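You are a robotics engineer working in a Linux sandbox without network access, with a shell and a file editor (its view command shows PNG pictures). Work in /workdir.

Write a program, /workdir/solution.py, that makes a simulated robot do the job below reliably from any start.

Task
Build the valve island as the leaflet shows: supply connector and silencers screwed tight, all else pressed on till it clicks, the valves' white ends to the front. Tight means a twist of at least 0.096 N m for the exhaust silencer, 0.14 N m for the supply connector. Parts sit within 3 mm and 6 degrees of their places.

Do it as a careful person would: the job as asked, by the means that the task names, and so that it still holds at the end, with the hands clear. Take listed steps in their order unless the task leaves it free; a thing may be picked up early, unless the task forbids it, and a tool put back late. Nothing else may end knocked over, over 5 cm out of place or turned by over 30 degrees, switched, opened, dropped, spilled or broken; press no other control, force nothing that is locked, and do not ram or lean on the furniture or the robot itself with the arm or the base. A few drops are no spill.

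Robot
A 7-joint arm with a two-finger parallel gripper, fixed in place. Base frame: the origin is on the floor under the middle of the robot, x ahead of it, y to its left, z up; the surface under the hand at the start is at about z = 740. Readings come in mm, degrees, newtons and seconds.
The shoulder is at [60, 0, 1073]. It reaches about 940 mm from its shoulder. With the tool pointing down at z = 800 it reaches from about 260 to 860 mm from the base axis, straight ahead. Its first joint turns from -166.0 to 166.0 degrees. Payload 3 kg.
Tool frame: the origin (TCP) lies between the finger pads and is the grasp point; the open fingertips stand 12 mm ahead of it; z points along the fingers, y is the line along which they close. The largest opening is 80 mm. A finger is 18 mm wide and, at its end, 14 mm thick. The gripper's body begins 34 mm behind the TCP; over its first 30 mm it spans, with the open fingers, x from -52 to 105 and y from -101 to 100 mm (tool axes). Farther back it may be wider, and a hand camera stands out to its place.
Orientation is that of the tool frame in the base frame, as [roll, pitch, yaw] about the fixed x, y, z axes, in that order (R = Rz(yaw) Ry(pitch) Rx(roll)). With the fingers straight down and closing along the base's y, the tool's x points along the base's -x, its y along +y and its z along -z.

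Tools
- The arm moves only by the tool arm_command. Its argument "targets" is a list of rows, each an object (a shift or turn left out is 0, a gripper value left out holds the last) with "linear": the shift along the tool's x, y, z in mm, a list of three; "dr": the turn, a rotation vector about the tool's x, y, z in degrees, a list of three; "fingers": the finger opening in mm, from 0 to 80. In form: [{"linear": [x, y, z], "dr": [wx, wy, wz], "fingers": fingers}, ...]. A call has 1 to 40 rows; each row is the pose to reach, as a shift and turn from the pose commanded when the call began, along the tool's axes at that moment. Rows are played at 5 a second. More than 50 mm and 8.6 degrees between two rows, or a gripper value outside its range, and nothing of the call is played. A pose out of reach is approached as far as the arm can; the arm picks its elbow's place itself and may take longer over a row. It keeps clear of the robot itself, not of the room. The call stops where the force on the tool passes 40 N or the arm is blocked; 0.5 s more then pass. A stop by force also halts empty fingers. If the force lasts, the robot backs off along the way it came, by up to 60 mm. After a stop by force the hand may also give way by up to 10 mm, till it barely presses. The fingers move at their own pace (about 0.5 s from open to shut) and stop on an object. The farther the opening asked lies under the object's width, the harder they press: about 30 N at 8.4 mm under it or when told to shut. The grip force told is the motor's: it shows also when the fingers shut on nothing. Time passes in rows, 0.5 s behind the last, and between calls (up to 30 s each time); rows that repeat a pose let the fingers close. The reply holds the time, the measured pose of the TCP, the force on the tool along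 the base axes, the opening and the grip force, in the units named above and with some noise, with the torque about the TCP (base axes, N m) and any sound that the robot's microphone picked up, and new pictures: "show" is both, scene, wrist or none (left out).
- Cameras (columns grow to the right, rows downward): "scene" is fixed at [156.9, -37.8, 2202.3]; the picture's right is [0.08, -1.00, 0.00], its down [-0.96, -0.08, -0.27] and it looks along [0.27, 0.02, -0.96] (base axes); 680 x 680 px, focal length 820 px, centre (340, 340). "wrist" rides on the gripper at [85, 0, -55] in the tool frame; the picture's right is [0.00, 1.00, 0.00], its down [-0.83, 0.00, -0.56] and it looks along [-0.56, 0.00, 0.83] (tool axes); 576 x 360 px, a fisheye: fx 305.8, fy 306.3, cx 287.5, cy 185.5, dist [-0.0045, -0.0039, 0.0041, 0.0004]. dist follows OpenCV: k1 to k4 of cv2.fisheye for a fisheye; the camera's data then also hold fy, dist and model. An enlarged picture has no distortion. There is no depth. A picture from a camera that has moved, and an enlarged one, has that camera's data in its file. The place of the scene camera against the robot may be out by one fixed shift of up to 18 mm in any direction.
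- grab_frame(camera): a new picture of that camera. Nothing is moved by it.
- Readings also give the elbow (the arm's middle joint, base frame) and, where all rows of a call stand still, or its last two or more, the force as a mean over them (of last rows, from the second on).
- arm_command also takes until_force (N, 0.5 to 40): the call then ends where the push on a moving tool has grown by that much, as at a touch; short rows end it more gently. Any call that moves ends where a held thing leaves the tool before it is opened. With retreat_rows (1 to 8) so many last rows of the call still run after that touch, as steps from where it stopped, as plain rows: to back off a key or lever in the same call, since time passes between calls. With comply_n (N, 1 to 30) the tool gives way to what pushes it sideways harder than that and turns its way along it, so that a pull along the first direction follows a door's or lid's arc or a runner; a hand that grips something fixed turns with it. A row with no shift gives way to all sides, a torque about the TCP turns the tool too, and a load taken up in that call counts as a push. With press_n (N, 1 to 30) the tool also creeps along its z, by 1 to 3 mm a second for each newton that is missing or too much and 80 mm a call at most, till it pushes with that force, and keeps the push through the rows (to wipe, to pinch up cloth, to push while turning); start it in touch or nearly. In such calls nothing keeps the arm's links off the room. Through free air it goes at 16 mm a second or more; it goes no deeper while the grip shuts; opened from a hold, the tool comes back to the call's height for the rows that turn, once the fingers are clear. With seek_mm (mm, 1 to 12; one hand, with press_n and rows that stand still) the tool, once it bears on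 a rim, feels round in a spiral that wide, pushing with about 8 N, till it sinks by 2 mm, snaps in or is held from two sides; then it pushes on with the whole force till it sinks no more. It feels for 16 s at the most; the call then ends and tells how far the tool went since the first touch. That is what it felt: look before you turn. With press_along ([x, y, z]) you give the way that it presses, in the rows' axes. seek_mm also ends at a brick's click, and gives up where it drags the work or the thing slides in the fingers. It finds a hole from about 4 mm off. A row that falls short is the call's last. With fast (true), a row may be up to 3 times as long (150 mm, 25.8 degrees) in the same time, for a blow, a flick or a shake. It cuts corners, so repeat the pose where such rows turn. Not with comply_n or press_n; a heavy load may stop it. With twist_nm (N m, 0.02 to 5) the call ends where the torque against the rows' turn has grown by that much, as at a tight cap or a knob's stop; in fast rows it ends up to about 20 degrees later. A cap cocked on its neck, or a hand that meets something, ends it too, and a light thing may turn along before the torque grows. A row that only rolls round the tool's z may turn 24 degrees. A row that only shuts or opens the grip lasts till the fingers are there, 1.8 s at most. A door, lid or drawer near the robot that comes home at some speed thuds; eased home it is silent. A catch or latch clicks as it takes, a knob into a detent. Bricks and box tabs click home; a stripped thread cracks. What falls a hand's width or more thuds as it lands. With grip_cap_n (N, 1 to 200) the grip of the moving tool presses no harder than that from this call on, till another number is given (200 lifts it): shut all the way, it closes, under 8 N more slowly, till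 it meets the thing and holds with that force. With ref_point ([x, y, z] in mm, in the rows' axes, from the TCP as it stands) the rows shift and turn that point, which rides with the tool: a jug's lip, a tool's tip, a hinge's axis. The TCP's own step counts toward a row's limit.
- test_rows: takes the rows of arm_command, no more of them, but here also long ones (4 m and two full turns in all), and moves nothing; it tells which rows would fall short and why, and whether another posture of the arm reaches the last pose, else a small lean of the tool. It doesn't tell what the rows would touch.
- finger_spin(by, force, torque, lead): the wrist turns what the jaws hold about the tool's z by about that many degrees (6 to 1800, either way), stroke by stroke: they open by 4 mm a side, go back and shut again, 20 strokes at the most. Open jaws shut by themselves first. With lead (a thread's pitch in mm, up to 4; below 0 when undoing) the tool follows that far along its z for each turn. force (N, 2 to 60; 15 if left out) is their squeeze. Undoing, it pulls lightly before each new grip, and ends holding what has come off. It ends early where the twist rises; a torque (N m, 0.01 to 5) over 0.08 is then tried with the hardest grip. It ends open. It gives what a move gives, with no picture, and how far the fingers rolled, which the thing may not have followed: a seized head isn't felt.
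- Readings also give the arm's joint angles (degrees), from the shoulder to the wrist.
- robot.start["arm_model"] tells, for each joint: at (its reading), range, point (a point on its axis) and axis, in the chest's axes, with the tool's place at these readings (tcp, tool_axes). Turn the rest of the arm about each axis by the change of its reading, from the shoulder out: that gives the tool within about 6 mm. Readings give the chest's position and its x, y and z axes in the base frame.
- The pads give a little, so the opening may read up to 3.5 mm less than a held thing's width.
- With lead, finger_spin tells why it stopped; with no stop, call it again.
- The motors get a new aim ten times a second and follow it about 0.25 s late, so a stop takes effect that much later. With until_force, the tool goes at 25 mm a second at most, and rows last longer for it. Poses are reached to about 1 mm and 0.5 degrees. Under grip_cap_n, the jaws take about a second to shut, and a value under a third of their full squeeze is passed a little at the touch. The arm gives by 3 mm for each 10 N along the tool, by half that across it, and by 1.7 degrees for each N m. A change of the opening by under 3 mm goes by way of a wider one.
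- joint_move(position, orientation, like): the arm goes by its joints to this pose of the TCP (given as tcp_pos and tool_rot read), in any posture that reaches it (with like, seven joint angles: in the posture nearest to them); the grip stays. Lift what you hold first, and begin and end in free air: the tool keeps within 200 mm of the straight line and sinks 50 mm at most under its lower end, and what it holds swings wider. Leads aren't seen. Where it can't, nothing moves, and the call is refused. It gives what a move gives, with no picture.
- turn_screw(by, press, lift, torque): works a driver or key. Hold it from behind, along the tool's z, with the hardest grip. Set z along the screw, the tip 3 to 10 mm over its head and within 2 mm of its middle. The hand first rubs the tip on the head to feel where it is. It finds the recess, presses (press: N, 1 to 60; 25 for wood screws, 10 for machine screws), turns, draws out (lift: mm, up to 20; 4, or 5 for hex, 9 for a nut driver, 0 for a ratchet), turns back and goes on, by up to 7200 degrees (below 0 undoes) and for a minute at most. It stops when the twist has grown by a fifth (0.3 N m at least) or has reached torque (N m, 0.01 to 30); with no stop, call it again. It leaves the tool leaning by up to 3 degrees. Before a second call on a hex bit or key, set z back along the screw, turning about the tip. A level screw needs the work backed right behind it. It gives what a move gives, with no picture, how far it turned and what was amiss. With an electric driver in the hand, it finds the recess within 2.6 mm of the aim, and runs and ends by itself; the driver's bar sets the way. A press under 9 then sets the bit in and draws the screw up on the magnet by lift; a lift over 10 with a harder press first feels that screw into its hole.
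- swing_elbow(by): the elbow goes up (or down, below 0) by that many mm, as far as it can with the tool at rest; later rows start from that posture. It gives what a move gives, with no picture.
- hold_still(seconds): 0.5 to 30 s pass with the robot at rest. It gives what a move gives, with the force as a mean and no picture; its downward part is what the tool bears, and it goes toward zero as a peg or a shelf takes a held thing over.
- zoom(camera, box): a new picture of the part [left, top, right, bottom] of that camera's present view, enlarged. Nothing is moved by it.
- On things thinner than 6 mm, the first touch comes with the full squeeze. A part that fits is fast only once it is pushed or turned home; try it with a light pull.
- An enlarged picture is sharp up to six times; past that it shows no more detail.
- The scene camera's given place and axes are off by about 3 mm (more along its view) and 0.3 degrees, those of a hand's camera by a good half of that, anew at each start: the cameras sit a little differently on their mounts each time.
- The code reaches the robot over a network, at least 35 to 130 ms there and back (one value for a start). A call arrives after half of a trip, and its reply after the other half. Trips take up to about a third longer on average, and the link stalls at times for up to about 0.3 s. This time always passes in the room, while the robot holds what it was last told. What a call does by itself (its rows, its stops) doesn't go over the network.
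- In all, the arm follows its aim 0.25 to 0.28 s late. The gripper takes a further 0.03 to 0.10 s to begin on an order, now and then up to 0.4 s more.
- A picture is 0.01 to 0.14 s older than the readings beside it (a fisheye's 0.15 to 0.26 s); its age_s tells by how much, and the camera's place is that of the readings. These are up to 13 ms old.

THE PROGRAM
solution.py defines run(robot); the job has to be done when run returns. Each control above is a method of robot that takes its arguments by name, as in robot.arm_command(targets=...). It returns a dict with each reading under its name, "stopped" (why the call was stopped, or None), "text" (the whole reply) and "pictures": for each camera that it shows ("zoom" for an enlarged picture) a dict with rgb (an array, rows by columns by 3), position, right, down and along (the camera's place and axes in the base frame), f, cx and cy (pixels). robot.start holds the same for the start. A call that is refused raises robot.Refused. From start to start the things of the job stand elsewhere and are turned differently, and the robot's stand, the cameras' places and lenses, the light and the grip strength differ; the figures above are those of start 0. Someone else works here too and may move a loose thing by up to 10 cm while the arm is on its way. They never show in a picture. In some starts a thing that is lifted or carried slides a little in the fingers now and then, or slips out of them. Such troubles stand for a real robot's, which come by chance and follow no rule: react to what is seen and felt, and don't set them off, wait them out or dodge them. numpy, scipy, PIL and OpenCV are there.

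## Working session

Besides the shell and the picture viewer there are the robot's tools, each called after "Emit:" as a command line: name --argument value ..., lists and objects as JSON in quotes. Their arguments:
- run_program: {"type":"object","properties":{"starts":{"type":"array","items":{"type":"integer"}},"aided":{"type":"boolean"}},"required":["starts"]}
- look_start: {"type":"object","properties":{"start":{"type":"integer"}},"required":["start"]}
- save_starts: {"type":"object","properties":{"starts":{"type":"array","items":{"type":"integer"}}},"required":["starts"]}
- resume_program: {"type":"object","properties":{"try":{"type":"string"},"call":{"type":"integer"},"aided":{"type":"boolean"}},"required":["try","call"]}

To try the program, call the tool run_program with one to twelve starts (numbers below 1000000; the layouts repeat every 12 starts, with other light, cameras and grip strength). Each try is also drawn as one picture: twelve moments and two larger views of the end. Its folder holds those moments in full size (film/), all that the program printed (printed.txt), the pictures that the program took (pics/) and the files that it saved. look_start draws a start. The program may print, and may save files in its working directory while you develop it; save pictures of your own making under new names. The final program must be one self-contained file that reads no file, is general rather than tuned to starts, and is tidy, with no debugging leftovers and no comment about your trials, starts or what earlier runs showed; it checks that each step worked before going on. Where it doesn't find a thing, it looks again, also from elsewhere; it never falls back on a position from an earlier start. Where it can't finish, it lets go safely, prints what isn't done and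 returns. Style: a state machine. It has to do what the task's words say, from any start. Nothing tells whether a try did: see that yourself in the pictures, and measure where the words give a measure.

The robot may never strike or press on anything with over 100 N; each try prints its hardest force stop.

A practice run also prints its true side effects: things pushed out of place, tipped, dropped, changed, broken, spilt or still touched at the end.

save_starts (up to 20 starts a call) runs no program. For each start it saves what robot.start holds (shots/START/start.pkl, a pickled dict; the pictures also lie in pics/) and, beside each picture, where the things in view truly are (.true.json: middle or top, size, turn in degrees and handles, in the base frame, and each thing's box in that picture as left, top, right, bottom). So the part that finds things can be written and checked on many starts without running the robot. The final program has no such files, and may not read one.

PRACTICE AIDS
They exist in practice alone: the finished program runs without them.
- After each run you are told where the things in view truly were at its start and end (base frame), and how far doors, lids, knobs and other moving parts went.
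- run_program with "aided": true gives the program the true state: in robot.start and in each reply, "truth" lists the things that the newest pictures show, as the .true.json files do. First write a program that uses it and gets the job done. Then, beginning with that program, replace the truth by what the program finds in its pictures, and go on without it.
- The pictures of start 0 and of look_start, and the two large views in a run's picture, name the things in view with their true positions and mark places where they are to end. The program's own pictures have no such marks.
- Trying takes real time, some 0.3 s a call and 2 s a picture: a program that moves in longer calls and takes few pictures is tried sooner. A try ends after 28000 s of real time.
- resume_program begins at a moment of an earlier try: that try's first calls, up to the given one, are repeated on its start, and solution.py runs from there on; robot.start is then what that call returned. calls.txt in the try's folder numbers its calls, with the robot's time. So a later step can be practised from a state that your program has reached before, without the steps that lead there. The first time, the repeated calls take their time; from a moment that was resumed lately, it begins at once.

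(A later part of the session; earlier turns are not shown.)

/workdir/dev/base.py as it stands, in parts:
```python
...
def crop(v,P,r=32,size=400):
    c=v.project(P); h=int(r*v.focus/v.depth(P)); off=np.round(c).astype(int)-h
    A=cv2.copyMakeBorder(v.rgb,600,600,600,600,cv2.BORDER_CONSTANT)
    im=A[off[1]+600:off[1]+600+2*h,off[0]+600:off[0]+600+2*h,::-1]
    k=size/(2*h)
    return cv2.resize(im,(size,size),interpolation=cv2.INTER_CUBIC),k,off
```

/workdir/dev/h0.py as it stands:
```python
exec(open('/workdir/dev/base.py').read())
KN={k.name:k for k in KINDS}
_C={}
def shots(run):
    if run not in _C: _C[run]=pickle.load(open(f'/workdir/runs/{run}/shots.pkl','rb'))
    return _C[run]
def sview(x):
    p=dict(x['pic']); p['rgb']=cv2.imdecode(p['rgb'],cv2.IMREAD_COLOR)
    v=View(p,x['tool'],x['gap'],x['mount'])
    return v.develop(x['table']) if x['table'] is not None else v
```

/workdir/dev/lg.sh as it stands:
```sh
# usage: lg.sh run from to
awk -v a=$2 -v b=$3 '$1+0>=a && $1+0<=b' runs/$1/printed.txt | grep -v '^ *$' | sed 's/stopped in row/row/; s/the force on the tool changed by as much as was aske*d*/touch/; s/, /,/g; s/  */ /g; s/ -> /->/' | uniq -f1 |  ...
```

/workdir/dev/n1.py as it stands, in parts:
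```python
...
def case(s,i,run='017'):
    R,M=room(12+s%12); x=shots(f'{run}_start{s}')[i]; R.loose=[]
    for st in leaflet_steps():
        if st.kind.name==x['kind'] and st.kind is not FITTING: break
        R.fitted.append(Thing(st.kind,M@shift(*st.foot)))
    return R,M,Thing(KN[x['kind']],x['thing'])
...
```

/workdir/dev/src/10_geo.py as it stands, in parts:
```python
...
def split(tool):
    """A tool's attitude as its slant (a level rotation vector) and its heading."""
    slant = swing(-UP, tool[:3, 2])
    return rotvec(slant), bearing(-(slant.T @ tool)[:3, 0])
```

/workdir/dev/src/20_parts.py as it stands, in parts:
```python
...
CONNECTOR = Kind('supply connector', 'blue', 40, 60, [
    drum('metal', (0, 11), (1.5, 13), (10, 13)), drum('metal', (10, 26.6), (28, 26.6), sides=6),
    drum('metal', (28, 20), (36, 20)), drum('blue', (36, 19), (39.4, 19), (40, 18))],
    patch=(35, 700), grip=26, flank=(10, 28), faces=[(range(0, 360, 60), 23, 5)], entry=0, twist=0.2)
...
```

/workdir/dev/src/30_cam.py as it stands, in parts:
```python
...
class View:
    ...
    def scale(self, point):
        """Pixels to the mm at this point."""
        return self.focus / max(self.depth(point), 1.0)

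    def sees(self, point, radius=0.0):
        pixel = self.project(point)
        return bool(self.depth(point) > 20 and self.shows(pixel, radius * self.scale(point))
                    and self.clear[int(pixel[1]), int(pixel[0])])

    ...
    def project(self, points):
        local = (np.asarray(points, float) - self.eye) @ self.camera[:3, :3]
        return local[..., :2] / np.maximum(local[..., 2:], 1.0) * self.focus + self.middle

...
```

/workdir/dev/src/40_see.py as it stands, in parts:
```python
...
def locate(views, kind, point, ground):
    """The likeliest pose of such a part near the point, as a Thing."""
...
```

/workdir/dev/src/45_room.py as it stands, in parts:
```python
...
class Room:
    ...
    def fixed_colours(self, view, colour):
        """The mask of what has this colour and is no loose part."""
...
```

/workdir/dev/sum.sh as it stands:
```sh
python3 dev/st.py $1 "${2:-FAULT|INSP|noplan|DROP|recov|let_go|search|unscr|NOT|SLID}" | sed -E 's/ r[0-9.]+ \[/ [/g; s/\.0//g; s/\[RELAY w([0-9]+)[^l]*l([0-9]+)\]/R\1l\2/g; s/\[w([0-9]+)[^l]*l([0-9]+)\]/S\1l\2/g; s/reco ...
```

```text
                                                                                                                                                                                                                                                                                                                                                                                                                                                                                                                                                                                                                                                                                                                                                                                                                                                                                                                                                                                                                                                                                                                                                                                                                                                                                                                             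                                                                                                                                                                                                                                                                                                                                                                                                                                                                                                                                                                                                                                                                                                                                                                                                                                                                                                                                                                                                                                                                                                                                                                                   
real 2374 sim 1533 done 16 tries [1, 2, 2, 3, 2, 14, 3, 3, 2, 3, 2, 3, 1, 1, 2, 2]

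start 79: the program ran to its end; ended at 1255 s after 619 calls; force stops 0; side effects: none; picture: runs/018_start79/film.png
truly, at the start (base frame, mm): double valve middle [237.0, 685.0, 764.0], turned -48.0 degrees; single valve middle [209.0, 717.0, 761.0], turned 132.0 degrees; blanking cover middle [334.0, 673.0, 754.0], turned -162.0 degrees; single valve middle [402.0, 400.0, 756.0], turned -31.0 degrees; double valve middle [266.0, 654.0, 764.0], turned 132.0 degrees; solenoid coil middle [330.0, 827.0, 757.0], turned 69.0 degrees; hose fitting middle [825.0, 78.0, 755.0], turned 19.0 degrees; solenoid coil middle [171.0, 489.0, 757.0], turned -134.0 degrees; hose fitting middle [437.0, 440.0, 755.0], turned 51.0 degrees; solenoid coil middle [482.0, 642.0, 757.0], turned 107.0 degrees; hose fitting middle [790.0, 258.0, 755.0], turned -174.0 degrees; solenoid coil middle [242.0, 488.0, 757.0], turned 150.0 degrees; hose fitting middle [683.0, 448.0, 755.0], turned 163.0 degrees; exhaust silencer middle [658.0, 262.0, 771.0], turned -47.0 degrees; exhaust silencer middle [699.0, 218.0, 771.0], turned -47.0 degrees; supply connector middle [787.0, 55.0, 752.0], turned -176.0 degrees
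truly, at the end (base frame, mm): double valve middle [576.0, 395.0, 789.0], turned -45.0 degrees; single valve middle [552.0, 419.0, 786.0], turned -45.0 degrees; blanking cover middle [528.0, 443.0, 779.0], turned -45.0 degrees; single valve middle [503.0, 467.0, 786.0], turned -45.0 degrees; double valve middle [479.0, 491.0, 789.0], turned -44.0 degrees; solenoid coil middle [604.0, 423.0, 787.0], turned -45.0 degrees; hose fitting middle [547.0, 366.0, 776.0], turned 34.0 degrees; solenoid coil middle [580.0, 447.0, 787.0], turned 135.0 degrees; hose fitting middle [450.0, 462.0, 776.0], turned 50.0 degrees; solenoid coil middle [508.0, 519.0, 787.0], turned 135.0 degrees; hose fitting middle [523.0, 390.0, 776.0], turned -173.0 degrees; solenoid coil middle [532.0, 495.0, 787.0], turned 135.0 degrees; hose fitting middle [474.0, 438.0, 776.0], turned 148.0 degrees; exhaust silencer middle [635.0, 378.0, 784.0], turned -39.0 degrees; exhaust silencer middle [594.0, 337.0, 784.0], turned -41.0 degrees; supply connector middle [441.0, 529.0, 780.0], turned -129.0 degrees
                                                                                                                                                                                                                                                                                                                                                                                                                                                                                                                                                                                                                                                                                                                                                                                                                                                                                                                                                                                                                                                                                                                                                                                                                                                                                                                                                           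                                                                                                                                                                                                                                                                                                                                                                                                                                                                                                                                                                                                                                                                                                                                                                                                                                                                                                                                                                                                                                                                                                                                                      
real 1974 sim 1254 done 16 tries [3, 1, 2, 2, 2, 3, 3, 3, 2, 2, 2, 3, 1, 1, 2, 2]

start 80: the program ran to its end; ended at 1867 s after 979 calls; force stops 0; side effects: none; picture: runs/018_start80/film.png
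truly, at the start (base frame, mm): double valve middle [196.0, 545.0, 764.0], turned -77.0 degrees; single valve middle [194.0, 592.0, 763.0], turned -10.0 degrees; blanking cover middle [628.0, 441.0, 749.0], turned -175.0 degrees; single valve middle [231.0, 438.0, 761.0], turned 41.0 degrees; double valve middle [205.0, 504.0, 764.0], turned 103.0 degrees; solenoid coil middle [63.0, 577.0, 757.0], turned 105.0 degrees; hose fitting middle [672.0, 106.0, 755.0], turned -119.0 degrees; solenoid coil middle [166.0, 678.0, 757.0], turned -170.0 degrees; hose fitting middle [719.0, 104.0, 755.0], turned -80.0 degrees; solenoid coil middle [528.0, 563.0, 757.0], turned -120.0 degrees; hose fitting middle [461.0, 128.0, 755.0], turned 45.0 degrees; solenoid coil middle [395.0, 330.0, 757.0], turned 28.0 degrees; hose fitting middle [565.0, 203.0, 755.0], turned 7.0 degrees; exhaust silencer middle [716.0, 325.0, 771.0], turned -44.0 degrees; exhaust silencer middle [760.0, 283.0, 771.0], turned -44.0 degrees; supply connector middle [803.0, 242.0, 768.0], turned -44.0 degrees
truly, at the end (base frame, mm): double valve middle [540.0, 359.0, 789.0], turned -45.0 degrees; single valve middle [516.0, 383.0, 786.0], turned -45.0 degrees; blanking cover middle [563.0, 111.0, 749.0], turned 153.0 degrees; single valve middle [468.0, 432.0, 786.0], turned -45.0 degrees; double valve middle [444.0, 456.0, 789.0], turned -45.0 degrees; solenoid coil middle [568.0, 388.0, 787.0], turned -45.0 degrees; hose fitting middle [487.0, 354.0, 776.0], turned -105.0 degrees; solenoid coil middle [544.0, 412.0, 787.0], turned 135.0 degrees; hose fitting middle [511.0, 330.0, 776.0], turned 103.0 degrees; solenoid coil middle [496.0, 460.0, 787.0], turned 135.0 degrees; hose fitting middle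 [439.0, 403.0, 776.0], turned 48.0 degrees; solenoid coil middle [472.0, 484.0, 787.0], turned -44.0 degrees; hose fitting middle [415.0, 427.0, 776.0], turned 6.0 degrees; exhaust silencer middle [599.0, 342.0, 784.0], turned -39.0 degrees; exhaust silencer middle [558.0, 301.0, 784.0], turned -36.0 degrees; supply connector middle [406.0, 494.0, 780.0], turned 171.0 degrees
                                                                                                                                                                                                                                                                                                                                                                                                                                                                                                                                                                                                                                                                                                                                                                                                                                                                                                                                                                                                                                                                                                                                                                                                                                                                                                                                                                                                                                                                                                                                                                                                                                                                                                                                                                                                                                                                                                                                                                                                                                                                                                    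                                                                                                                                                                                                                                                                                                                                                                                                            
real 2730 sim 1867 done 15 tries [5, 1, 2, 20, 3, 2, 2, 2, 6, 7, 3, 2, 1, 1, 1, 3]

start 81: the program ran to its end; ended at 1577 s after 849 calls; force stops 0; side effects: none; picture: runs/018_start81/film.png
truly, at the start (base frame, mm): double valve middle [350.0, 681.0, 764.0], turned -61.0 degrees; single valve middle [188.0, 699.0, 756.0], turned -127.0 degrees; blanking cover middle [432.0, 660.0, 754.0], turned 86.0 degrees; single valve middle [391.0, 608.0, 761.0], turned -61.0 degrees; double valve middle [371.0, 644.0, 764.0], turned 119.0 degrees; solenoid coil middle [479.0, 365.0, 757.0], turned 82.0 degrees; hose fitting middle [721.0, 340.0, 755.0], turned 105.0 degrees; solenoid coil middle [402.0, 394.0, 757.0], turned -168.0 degrees; hose fitting middle [559.0, 559.0, 755.0], turned 93.0 degrees; solenoid coil middle [318.0, 466.0, 757.0], turned -71.0 degrees; hose fitting middle [720.0, 428.0, 755.0], turned 140.0 degrees; solenoid coil middle [680.0, 478.0, 757.0], turned -78.0 degrees; hose fitting middle [804.0, 329.0, 755.0], turned 106.0 degrees; exhaust silencer middle [646.0, 252.0, 762.0], turned 85.0 degrees; exhaust silencer middle [746.0, 147.0, 771.0], turned -69.0 degrees; supply connector middle [852.0, 32.0, 752.0], turned -23.0 degrees
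truly, at the end (base frame, mm): double valve middle [611.0, 359.0, 789.0], turned -45.0 degrees; single valve middle [587.0, 383.0, 786.0], turned -45.0 degrees; blanking cover middle [563.0, 407.0, 779.0], turned -45.0 degrees; single valve middle [539.0, 431.0, 786.0], turned -45.0 degrees; double valve middle [515.0, 455.0, 789.0], turned -45.0 degrees; solenoid coil middle [615.0, 412.0, 787.0], turned -45.0 degrees; hose fitting middle [558.0, 354.0, 776.0], turned 37.0 degrees; solenoid coil middle [567.0, 460.0, 787.0], turned 135.0 degrees; hose fitting middle [486.0, 426.0, 776.0], turned 59.0 degrees; solenoid coil middle [639.0, 387.0, 787.0], turned -46.0 degrees; hose fitting middle [510.0, 402.0, 776.0], turned 4.0 degrees; solenoid coil middle [543.0, 484.0, 787.0], turned -45.0 degrees; hose fitting middle [582.0, 330.0, 776.0], turned 106.0 degrees; exhaust silencer middle [670.0, 342.0, 784.0], turned 53.0 degrees; exhaust silencer middle [629.0, 301.0, 784.0], turned 131.0 degrees; supply connector middle [477.0, 494.0, 780.0], turned -10.0 degrees
                                                                                                                                                                                                                                                                                                                                                                                                                                                                                                                                                                                                                                                                                                                                                                                                                                                                                                                                                                                                                                                                                                                                                                                                                                                                                                                                                                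                                                                                                                                                                                                                                                                                                                                                                                                                                                                                                                                                                                                                                                                                                                                                                                                                                                                                                                                                                                                                                                                                                                                                 
real 2429 sim 1577 done 16 tries [2, 2, 9, 2, 2, 3, 2, 3, 4, 2, 5, 3, 1, 1, 3, 2]

start 82: the program ran to its end; ended at 1720 s after 999 calls; force stops 0; side effects: none; picture: runs/018_start82/film.png
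truly, at the start (base frame, mm): double valve middle [233.0, 713.0, 764.0], turned -45.0 degrees; single valve middle [203.0, 743.0, 761.0], turned 135.0 degrees; blanking cover middle [336.0, 560.0, 752.0], turned -31.0 degrees; single valve middle [292.0, 654.0, 761.0], turned -45.0 degrees; double valve middle [262.0, 684.0, 764.0], turned 135.0 degrees; solenoid coil middle [542.0, 574.0, 757.0], turned -139.0 degrees; hose fitting middle [436.0, 398.0, 755.0], turned 30.0 degrees; solenoid coil middle [369.0, 773.0, 757.0], turned -93.0 degrees; hose fitting middle [595.0, 219.0, 755.0], turned 172.0 degrees; solenoid coil middle [481.0, 697.0, 757.0], turned -65.0 degrees; hose fitting middle [572.0, 171.0, 755.0], turned -118.0 degrees; solenoid coil middle [193.0, 572.0, 757.0], turned 59.0 degrees; hose fitting middle [741.0, 394.0, 755.0], turned 41.0 degrees; exhaust silencer middle [683.0, 357.0, 771.0], turned -45.0 degrees; exhaust silencer middle [725.0, 314.0, 771.0], turned -45.0 degrees; supply connector middle [635.0, 166.0, 760.0], turned 53.0 degrees
truly, at the end (base frame, mm): double valve middle [540.0, 430.0, 789.0], turned -45.0 degrees; single valve middle [516.0, 454.0, 786.0], turned -45.0 degrees; blanking cover middle [492.0, 478.0, 779.0], turned -45.0 degrees; single valve middle [468.0, 502.0, 786.0], turned -45.0 degrees; double valve middle [444.0, 526.0, 789.0], turned -44.0 degrees; solenoid coil middle [472.0, 554.0, 787.0], turned 135.0 degrees; hose fitting middle [415.0, 497.0, 776.0], turned 13.0 degrees; solenoid coil middle [544.0, 482.0, 787.0], turned 135.0 degrees; hose fitting middle [439.0, 473.0, 776.0], turned 173.0 degrees; solenoid coil middle [496.0, 530.0, 787.0], turned -45.0 degrees; hose fitting middle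 [511.0, 401.0, 776.0], turned -68.0 degrees; solenoid coil middle [569.0, 458.0, 787.0], turned -44.0 degrees; hose fitting middle [487.0, 425.0, 776.0], turned 39.0 degrees; exhaust silencer middle [600.0, 413.0, 784.0], turned -43.0 degrees; exhaust silencer middle [559.0, 372.0, 784.0], turned 33.0 degrees; supply connector middle [357.0, 510.0, 760.0], turned 95.0 degrees
                                                                                                                                                                                                                                                                                                                                                                                                                                                                                                                                                                                                                                                                                                                                                                                                                                                                                                                                                                                                                                                                                                                                                                                                                                                                                                                                                                                                                                                                                                                                                                                                                                                                                                                                                                                                                                                                                                                                                                                                                                                                                                    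                                                                                                                                                                                                                                                                                                                                                                                                            
real 2604 sim 1720 done 15 tries [22, 1, 3, 3, 4, 4, 4, 3, 3, 2, 5, 2, 2, 2, 1, 7]

start 83: the program ran to its end; ended at 1454 s after 749 calls; force stops 0; side effects: none; picture: runs/018_start83/film.png
truly, at the start (base frame, mm): double valve middle [120.0, 667.0, 764.0], turned -18.0 degrees; single valve middle [80.0, 680.0, 761.0], turned 162.0 degrees; blanking cover middle [459.0, 609.0, 749.0], turned -2.0 degrees; single valve middle [248.0, 632.0, 761.0], turned -48.0 degrees; double valve middle [151.0, 639.0, 766.0], turned 166.0 degrees; solenoid coil middle [272.0, 802.0, 757.0], turned -170.0 degrees; hose fitting middle [525.0, 288.0, 755.0], turned 105.0 degrees; solenoid coil middle [431.0, 672.0, 757.0], turned -14.0 degrees; hose fitting middle [461.0, 290.0, 755.0], turned -108.0 degrees; solenoid coil middle [281.0, 462.0, 757.0], turned -74.0 degrees; hose fitting middle [525.0, 545.0, 755.0], turned -92.0 degrees; solenoid coil middle [394.0, 339.0, 757.0], turned 126.0 degrees; hose fitting middle [281.0, 334.0, 755.0], turned 47.0 degrees; exhaust silencer middle [634.0, 450.0, 762.0], turned -36.0 degrees; exhaust silencer middle [700.0, 291.0, 771.0], turned -47.0 degrees; supply connector middle [741.0, 247.0, 768.0], turned -47.0 degrees
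truly, at the end (base frame, mm): double valve middle [470.0, 430.0, 789.0], turned -45.0 degrees; single valve middle [445.0, 454.0, 786.0], turned -45.0 degrees; blanking cover middle [421.0, 478.0, 779.0], turned -45.0 degrees; single valve middle [397.0, 502.0, 786.0], turned -45.0 degrees; double valve middle [373.0, 526.0, 789.0], turned -45.0 degrees; solenoid coil middle [498.0, 458.0, 787.0], turned 135.0 degrees; hose fitting middle [441.0, 401.0, 776.0], turned 90.0 degrees; solenoid coil middle [402.0, 554.0, 787.0], turned -45.0 degrees; hose fitting middle [416.0, 425.0, 776.0], turned -125.0 degrees; solenoid coil middle [426.0, 530.0, 787.0], turned -45.0 degrees; hose fitting middle [368.0, 473.0, 776.0], turned 151.0 degrees; solenoid coil middle [474.0, 482.0, 787.0], turned 135.0 degrees; hose fitting middle [344.0, 497.0, 776.0], turned 18.0 degrees; exhaust silencer middle [488.0, 372.0, 784.0], turned 112.0 degrees; exhaust silencer middle [529.0, 413.0, 784.0], turned -172.0 degrees; supply connector middle [335.0, 564.0, 780.0], turned -10.0 degrees
                                                                                                                                                                                                                                                                                                                                                                                                                                                                                                                                                                                                                                                                                                                                                                                                                                                                                                                                                                                                                                                                                                                                                                                                                                                                                                                                                           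                                                                                                                                                                                                                                                                                                                                                                                                                                                                                                                                                                                                                                                                                                                                                                                                                                                                                                                                                                                                                                                                                                                                                      
real 2285 sim 1454 done 16 tries [1, 4, 2, 2, 3, 3, 2, 3, 2, 3, 2, 3, 1, 6, 2, 2]
```

```bash
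cd /workdir; cat runs/018_*/printed.txt | grep -c DROP; sh dev/sum.sh 018 'FAULT|INSP|noplan|recov.*recov|survey|unscr|NOT|SLID|\] (recov|search)' | cut -c1-900
```

```text
93
018_start72|survey20|sin4 S48l0 srch|sin4 S18l0 SLID694|coil5 S18l20 POP1058 NOTSEEN ^sin4 ^dou5 ^coil4! ^coil5
018_start73|survey21|silet R18l10 S18l0 lost srch|cove3 S18l0 lost srch|coil2 noplan|coil5 noplan drag1395|coil5 noplan drag1420|coil5 noplan drag1447|coil5 noplan drag1473|coil5 noplan drag1499|coil5 noplan drag1524|coil5 noplan drag1551|coil5 noplan drag1578|coil5 noplan drag1603|coil5 noplan drag1628|coil5 noplan drag1654
018_start74|survey19
018_start75|survey19|silet S18l0 lost srch|sin2 S48l0 lost srch|sin4 S18l0 recover751|coil5 S18l0 D survey1254|coil5 R24l40 lost srch|INSPECT +++++++++++N++++ ^coil5
018_start76|survey21|coil2 S18l0 srch|fitt5 S14l0 SLID1192
018_start77|survey20|cove3 S48l0 seek- recover663 R48l90 R48l60 S18l0 D
018_start78|survey21|sin4 S48l10 D survey752|sin4 noplan|sin4 noplan drag799|sin4 noplan|sin4 noplan drag889|INSPECT +++++++++++N++++ ^coil5
018_start79|survey20
018_start80|survey21|connt R23l50 recover133|cove3 noplan|cove3 noplan drag701|cove3 noplan drag709|cove3 noplan drag734|cove3 noplan|cove3 noplan drag776|cove3 R18l32 recover794|cove3 noplan drag814|cove3 noplan|cove3 noplan drag840|cove3 noplan drag848|cove3 noplan drag857|cove3 noplan drag865|cove3 noplan drag887|cove3 noplan drag910|sin2 S18l0 srch|INSPECT +++N++++++++++++|INSPECT +++N++++++++++++
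018_start81|survey21|sin2 S48l0 SLID871|coil1 S18l0 recover1011|coil1 S18l10 seek+ NOTSEEN ^coil1|coil5 S18l0 lost srch
018_start82|survey20|connt R23l90 R23l60 S23l0 D survey245|connt survey272|connt survey294|connt survey317|connt survey349|connt survey373|coil1 S18l10 NOTSEEN ^coil1|INSPECT N+++NN++++++++++ ^sin2 ^sin4|INSPECT N+++++++++++++++
018_start83|survey20|
```

```bash
cd /workdir; sh dev/lg.sh 018_start80 655 915 150 | grep -E 'examine->|read_mark|> arm|choose_grip->pick|DROP' | sed 's/; the commanded[^|]*//' | head -40; echo; sh dev/lg.sh 018_start73 1370 1690 150 | grep -E 'examine->|choose_grip->pick'; sh dev/lg.sh 018_start82 185 275 150 | grep -E 'DROP|> arm|search|stock'; sh dev/lg.sh 018_start78 700 915 150 | grep -E 'examine->|choose_grip->pick|stock'
```

```text
 663 DROP at row 7 of 24
 667 > arm_ {} | left the tool (test) | | p [565.0,360.0,855.7] F [0.0,-0.9,-0.1] T [0.01,0.01,-0.02] gap 0.1 
 694 examine->read_mark (1.3s #66) [178.4,-102.1,-10.9] tilt 17 s0.66 err[4.3,2.3,-5.6] dyaw -91.6 tilt 16.6/90 loose 12
 694 read_mark->choose_grip (0.1s #66) tilt 17 err[4.3,2.3,-5.6] dyaw -91.6 tilt 16.6/90
 701 examine->read_mark (1.0s #68) [179.9,-100.7,-11.3] tilt 15 s0.65 err[4.5,4.3,-6.0] dyaw -87.8 tilt 14.5/90 loose 12
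 701 read_mark->choose_grip (0.1s #68) tilt 15 err[4.5,4.3,-6.0] dyaw -87.8 tilt 14.5/90
 709 examine->read_mark (1.3s #70) [179.1,-101.1,-11.1] tilt 91 s0.67 err[4.1,3.4,-5.8] dyaw -88.2 tilt 91.2/90 loose 12
 709 read_mark->choose_grip (0.1s #70) tilt 12 err[4.1,3.4,-5.8] dyaw -88.2 tilt 12.5/90
 717 examine->read_mark (1.3s #72) [173.0,-100.2,-5.0] tilt 5 s0.64 err[-0.8,-0.3,0.3] dyaw -87.4 tilt 5.5/90 loose 12
 717 read_mark->choose_grip (0.1s #72) tilt 5 err[-0.8,-0.3,0.3] dyaw -87.4 tilt 5.5/90
 729 > arm_ {'until_force': 3} | row 5: touch| | p [676.7,453.6,794.5] F [-0.9,0.0,0.0] T [0.03,0.0,-0.03] gap
 739 examine->search (1.3s #74) [129.5,-88.5,-5.0] tilt 5 s0.64 err[-40.9,-22.7,0.3] dyaw -86.4 tilt 5.5/90 loose 11
 753 examine->read_mark (1.3s #78) [178.9,-100.5,-12.6] tilt 7 s0.63 err[2.6,3.7,-7.3] dyaw -86.4 tilt 6.7/90 loose 12
 753 read_mark->choose_grip (0.1s #78) tilt 7 err[2.6,3.7,-7.3] dyaw -86.4 tilt 6.7/90
 759 examine->read_mark (1.3s #80) [173.5,-100.1,-5.2] tilt 6 s0.65 err[-1.6,0.2,0.1] dyaw -86.7 tilt 6.1/90 loose 12
 759 read_mark->choose_grip (0.1s #80) tilt 6 err[-1.6,0.2,0.1] dyaw -86.7 tilt 6.1/90
 770 > arm_ {'until_force': 3} | row 3: touch| | p [676.7,454.3,794.8] F [0.0,1.1,0.8] T [-0.01,0.0,-0.01] gap
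 780 examine->read_mark (1.3s #82) [158.1,-92.3,13.2] tilt 18 s0.50 err[-18.0,-5.1,18.5] dyaw -108.7 tilt 18.4/90 loose 12
 780 read_mark->choose_grip (0.1s #82) tilt 18 err[-18.0,-5.1,18.5] dyaw -108.7 tilt 18.4/90
 780 choose_grip->pick (0.8s #82) cost 17.1 seated False w 18 open 31.706915100671253 rel 40.70691510067125 at [4.9,0.0,24.6] lean 32 roll -4/-75 reac
 798 examine->read_mark (1.4s #85) [171.7,-100.4,-3.9] tilt 0 s0.62 err[-2.6,-1.3,1.4] dyaw -92.7 tilt 0.0/90 loose 12
 798 read_mark->choose_grip (0.1s #85) tilt 0 err[-2.6,-1.3,1.4] dyaw -92.7 tilt 0.0/90
 809 > arm_ {'until_force': 3} | row 7: touch| | p [675.3,453.1,791.0] F [0.5,0.0,-0.2] T [-0.02,0.0,-0.01] ga
 819 examine->search (1.4s #87) [128.4,-88.8,-3.9] tilt 0 s0.62 err[-41.4,-24.7,1.4] dyaw -91.7 tilt 0.0/90 loose 11
 833 examine->read_mark (1.5s #91) [178.9,-102.3,-11.2] tilt 4 s0.62 err[3.8,1.4,-5.9] dyaw -91.1 tilt 4.5/90 loose 12
 833 read_mark->choose_grip (0.1s #91) tilt 4 err[3.8,1.4,-5.9] dyaw -91.1 tilt 4.5/90
 840 examine->read_mark (1.0s #93) [179.6,-100.8,-10.2] tilt 14 s0.67 err[3.2,3.0,-4.9] dyaw -86.1 tilt 13.8/90 loose 12
 840 read_mark->choose_grip (0.1s #93) tilt 14 err[3.2,3.0,-4.9] dyaw -86.1 tilt 13.8/90
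 848 examine->read_mark (1.3s #95) [179.4,-101.2,-10.6] tilt 13 s0.66 err[3.4,2.6,-5.3] dyaw -87.2 tilt 13.2/90 loose 12
 848 read_mark->choose_grip (0.1s #95) tilt 13 err[3.4,2.6,-5.3] dyaw -87.2 tilt 13.2/90
 857 examine->read_mark (1.2s #97) [179.9,-100.7,-10.4] tilt 14 s0.65 err[3.4,3.2,-5.1] dyaw -86.5 tilt 14.0/90 loose 12
 857 read_mark->choose_grip (0.1s #97) tilt 14 err[3.4,3.2,-5.1] dyaw -86.5 tilt 14.0/90
 865 examine->read_mark (1.1s #99) [179.9,-100.7,-10.8] tilt 14 s0.67 err[3.5,3.3,-5.5] dyaw -86.2 tilt 13.6/90 loose 12
 865 read_mark->choose_grip (0.1s #99) tilt 14 err[3.5,3.3,-5.5] dyaw -86.2 tilt 13.6/90
 874 examine->read_mark (1.0s #101) [178.7,-100.8,-9.1] tilt 18 s0.67 err[2.6,2.3,-3.8] dyaw -86.6 tilt 18.1/90 loose 12
 874 read_mark->choose_grip (0.1s #101) tilt 18 err[2.6,2.3,-3.8] dyaw -86.6 tilt 18.1/90
 882 > arm_ {'until_force': 3} | row 3: touch| | p [681.4,453.8,799.0] F [-0.9,-0.3,-0.1] T [0.0,-0.03,0.03] g
 890 examine->read_mark (1.1s #103) [158.8,-95.2,-6.0] tilt 90 s0.88 err[-0.4,-0.7,0.3] dyaw 46.2 tilt 90.0/90 loose 12
 894 read_mark->choose_grip (0.2s #104) tilt 90 err[-0.4,-0.7,0.3] dyaw 46.2 tilt 90.0/90
 905 > arm_ {'until_force': 3} | row 8: touch| | p [668.8,449.1,802.5] F [-0.9,0.6,0.5] T [-0.01,0.0,0.03] gap

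 1374 examine->read_mark (0.5s #152) [136.0,68.8,-13.0] tilt 0 s0.84 err[1.2,0.4,0.4] dyaw -0.0 tilt 0.0/180 loose 5
 1400 examine->read_mark (0.5s #154) [123.1,25.7,-12.3] tilt 180 s0.77 err[-0.7,-0.6,1.1] dyaw -0.1 tilt 180.0/180 loose 5
 1426 examine->read_mark (0.3s #156) [113.0,64.8,-13.0] tilt 0 s0.82 err[0.1,-0.5,0.4] dyaw -1.0 tilt 0.0/180 loose 5
 1452 examine->read_mark (0.3s #158) [113.1,19.5,-13.0] tilt 0 s0.80 err[0.2,0.1,0.4] dyaw -0.4 tilt 0.0/180 loose 5
 1477 examine->read_mark (0.9s #160) [115.0,-16.4,-13.0] tilt 0 s0.78 err[0.1,0.2,0.4] dyaw -0.3 tilt 0.0/180 loose 5
 1504 examine->read_mark (0.9s #162) [115.0,-51.5,-15.2] tilt 180 s0.85 err[0.1,0.1,-1.8] dyaw -0.3 tilt 180.0/180 loose 5
 1529 examine->read_mark (0.6s #164) [115.9,-86.9,-12.3] tilt 180 s0.78 loose 5
 1556 examine->read_mark (0.6s #166) [117.4,-125.6,-12.3] tilt 180 s0.80 err[-0.6,0.1,1.1] dyaw 0.4 tilt 180.0/180 loose 5
 1582 examine->read_mark (0.5s #168) [118.7,-169.2,-13.0] tilt 0 s0.76 err[-0.3,-0.5,0.4] dyaw 0.3 tilt 0.0/180 loose 5
 1608 examine->read_mark (0.5s #170) [122.7,-206.3,-13.7] tilt 8 s0.75 err[1.7,-1.7,-0.3] dyaw -1.1 tilt 7.9/180 loose 5
 1633 examine->read_mark (0.6s #172) [122.5,-166.2,-13.6] tilt 177 s0.84 err[0.5,-0.5,-0.2] dyaw -0.9 tilt 176.6/180 loose 5
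 1659 examine->read_mark (0.6s #174) [123.3,-207.4,-13.0] tilt 0 s0.76 err[0.3,0.2,0.4] dyaw 0.0 tilt 0.0/180 loose 5
 1659 choose_grip->pick (7.1s #174) cost 31.6 seated False w 18 open 25.0 rel 34.0 at [-4.5,0.0,-8.0] lean 150 roll 58/109 reach 548/427
 200 DROP at row 3 of 9
 203 > arm_ {} | left the tool (test) | | p [379.5,518.1,840.1] F [0.8,-0.6,-0.9] T [0.03,-0.04,0.03] gap 0.0 
 206 let_go->search (0.0s #38) 
 220 search->survey (0.8s #42) 
 245 survey->take_stock (0.7s #52) 
 245 take_stock->next_step (5.5s #52) doub0.76 sing0.72 sing0.90 blan0.84 exha0.76 exha0.81 sole0.78 sole0.83 sole0.91 sole0.84 hose0.52 hose0.58 hose
 272 survey->take_stock (0.8s #62) 
 272 take_stock->next_step (4.6s #62) doub0.76 sing0.72 sing0.90 blan0.84 exha0.76 exha0.81 sole0.78 sole0.83 sole0.91 sole0.84 hose0.52 hose0.58 hose
 752 survey->take_stock (0.9s #82) 
 752 take_stock->next_step (10.9s #82) doub0.84 doub0.73 sole0.81 sole0.93 sole0.85 hose0.57 hose0.62 hose0.60 hose0.60 sole0.49 sing0.51 sole0.51 n=1
 770 examine->read_mark (2.2s #84) [0.6,83.6,12.8] tilt 89 s0.75 err[0.1,-0.0,-0.9] dyaw -90.0 tilt 88.9/90 loose 12
 781 examine->read_mark (2.0s #87) [1.1,83.4,12.0] tilt 93 s0.75 err[0.6,0.2,-1.7] dyaw -89.8 tilt 92.8/90 loose 12
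 804 examine->search (1.6s #90) [-42.6,95.1,12.0] tilt 93 s0.75 err[-31.6,-19.4,-0.7] dyaw -87.8 tilt 92.8/90 loose 11
 824 examine->read_mark (2.9s #94) [-1.9,96.0,2.1] tilt 172 s0.52 err[-3.4,10.0,-10.6] dyaw -85.2 tilt 172.3/90 loose 12
 824 choose_grip->pick (6.7s #94) cost 27.5 seated False w 48 open 55.0 rel 64.0 at [-0.0,-5.5,-7.3] lean 120 roll 47/117 reach 671/494
 877 examine->read_mark (1.8s #102) [-0.9,92.0,3.1] tilt 16 s0.55 err[1.1,6.9,-9.6] dyaw -92.5 tilt 15.9/90 loose 13
 889 examine->read_mark (2.0s #104) [-2.5,97.8,0.3] tilt 176 s0.51 err[-4.1,9.9,-12.4] dyaw -89.7 tilt 176.5/90 loose 13
 905 examine->read_mark (1.8s #106) [-1.0,92.5,4.1] tilt 16 s0.54 err[0.8,7.1,-8.6] dyaw -91.9 tilt 16.0/90 loose 13
 905 choose_grip->pick (6.4s #106) cost 32.8 seated False w 48 open 64.0 rel 64.0 at [0.0,5.5,-7.3] lean 150 roll 50/51 reach 450/620
```

```bash
cd /workdir; cat > /tmp/t.py <<'EOF'
exec(open('/workdir/dev/n1.py').read().split("if __name__=='__main__':\n    for s,i")[0])
S=shots('018_start82'); R,M,th=case(82,38,'018'); P=np.array([357,510,760.]); ims=[]; R.fitted=[]
for i in range(38,42):
    v=sview(S[i]); im,k,off=crop(v,P,50,300); ims.append(im)
    m=np.uint8(v.colour['blue']>0.5)*v.clear; f=R.fixed_colours(v,'blue'); p=v.project(P+[0,0,20]).astype(int)
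    print(i,S[i]['tag'],v.sees(P,12),p,m[p[1]-20:p[1]+20,p[0]-20:p[0]+20].sum(),f[p[1],p[0]],round(v.scale(P),2),[(t['centre'],t['tilt']) for t in S[i]['truth'] if t['name']==CONNECTOR.name])
V=[sview(S[i]) for i in range(38,42)]
t=locate(V[:2],CONNECTOR,P,R.table); print(t.score,t.tilt,t.centre)
cv2.imwrite('v/t.png',np.hstack(ims))
EOF
python3 /tmp/t.py
```

```text
38 search True [285 287] 0 0 1.33 [([357.0, 510.0, 760.0], 180)]
39 search True [318 310] 0 0 1.31 [([357.0, 510.0, 760.0], 180)]
40 search True [312 273] 0 0 1.53 [([357.0, 510.0, 760.0], 180)]
41 search True [313 333] 0 0 1.5 [([357.0, 510.0, 760.0], 180)]
0.0 0.0 [357. 510. 780.]
```

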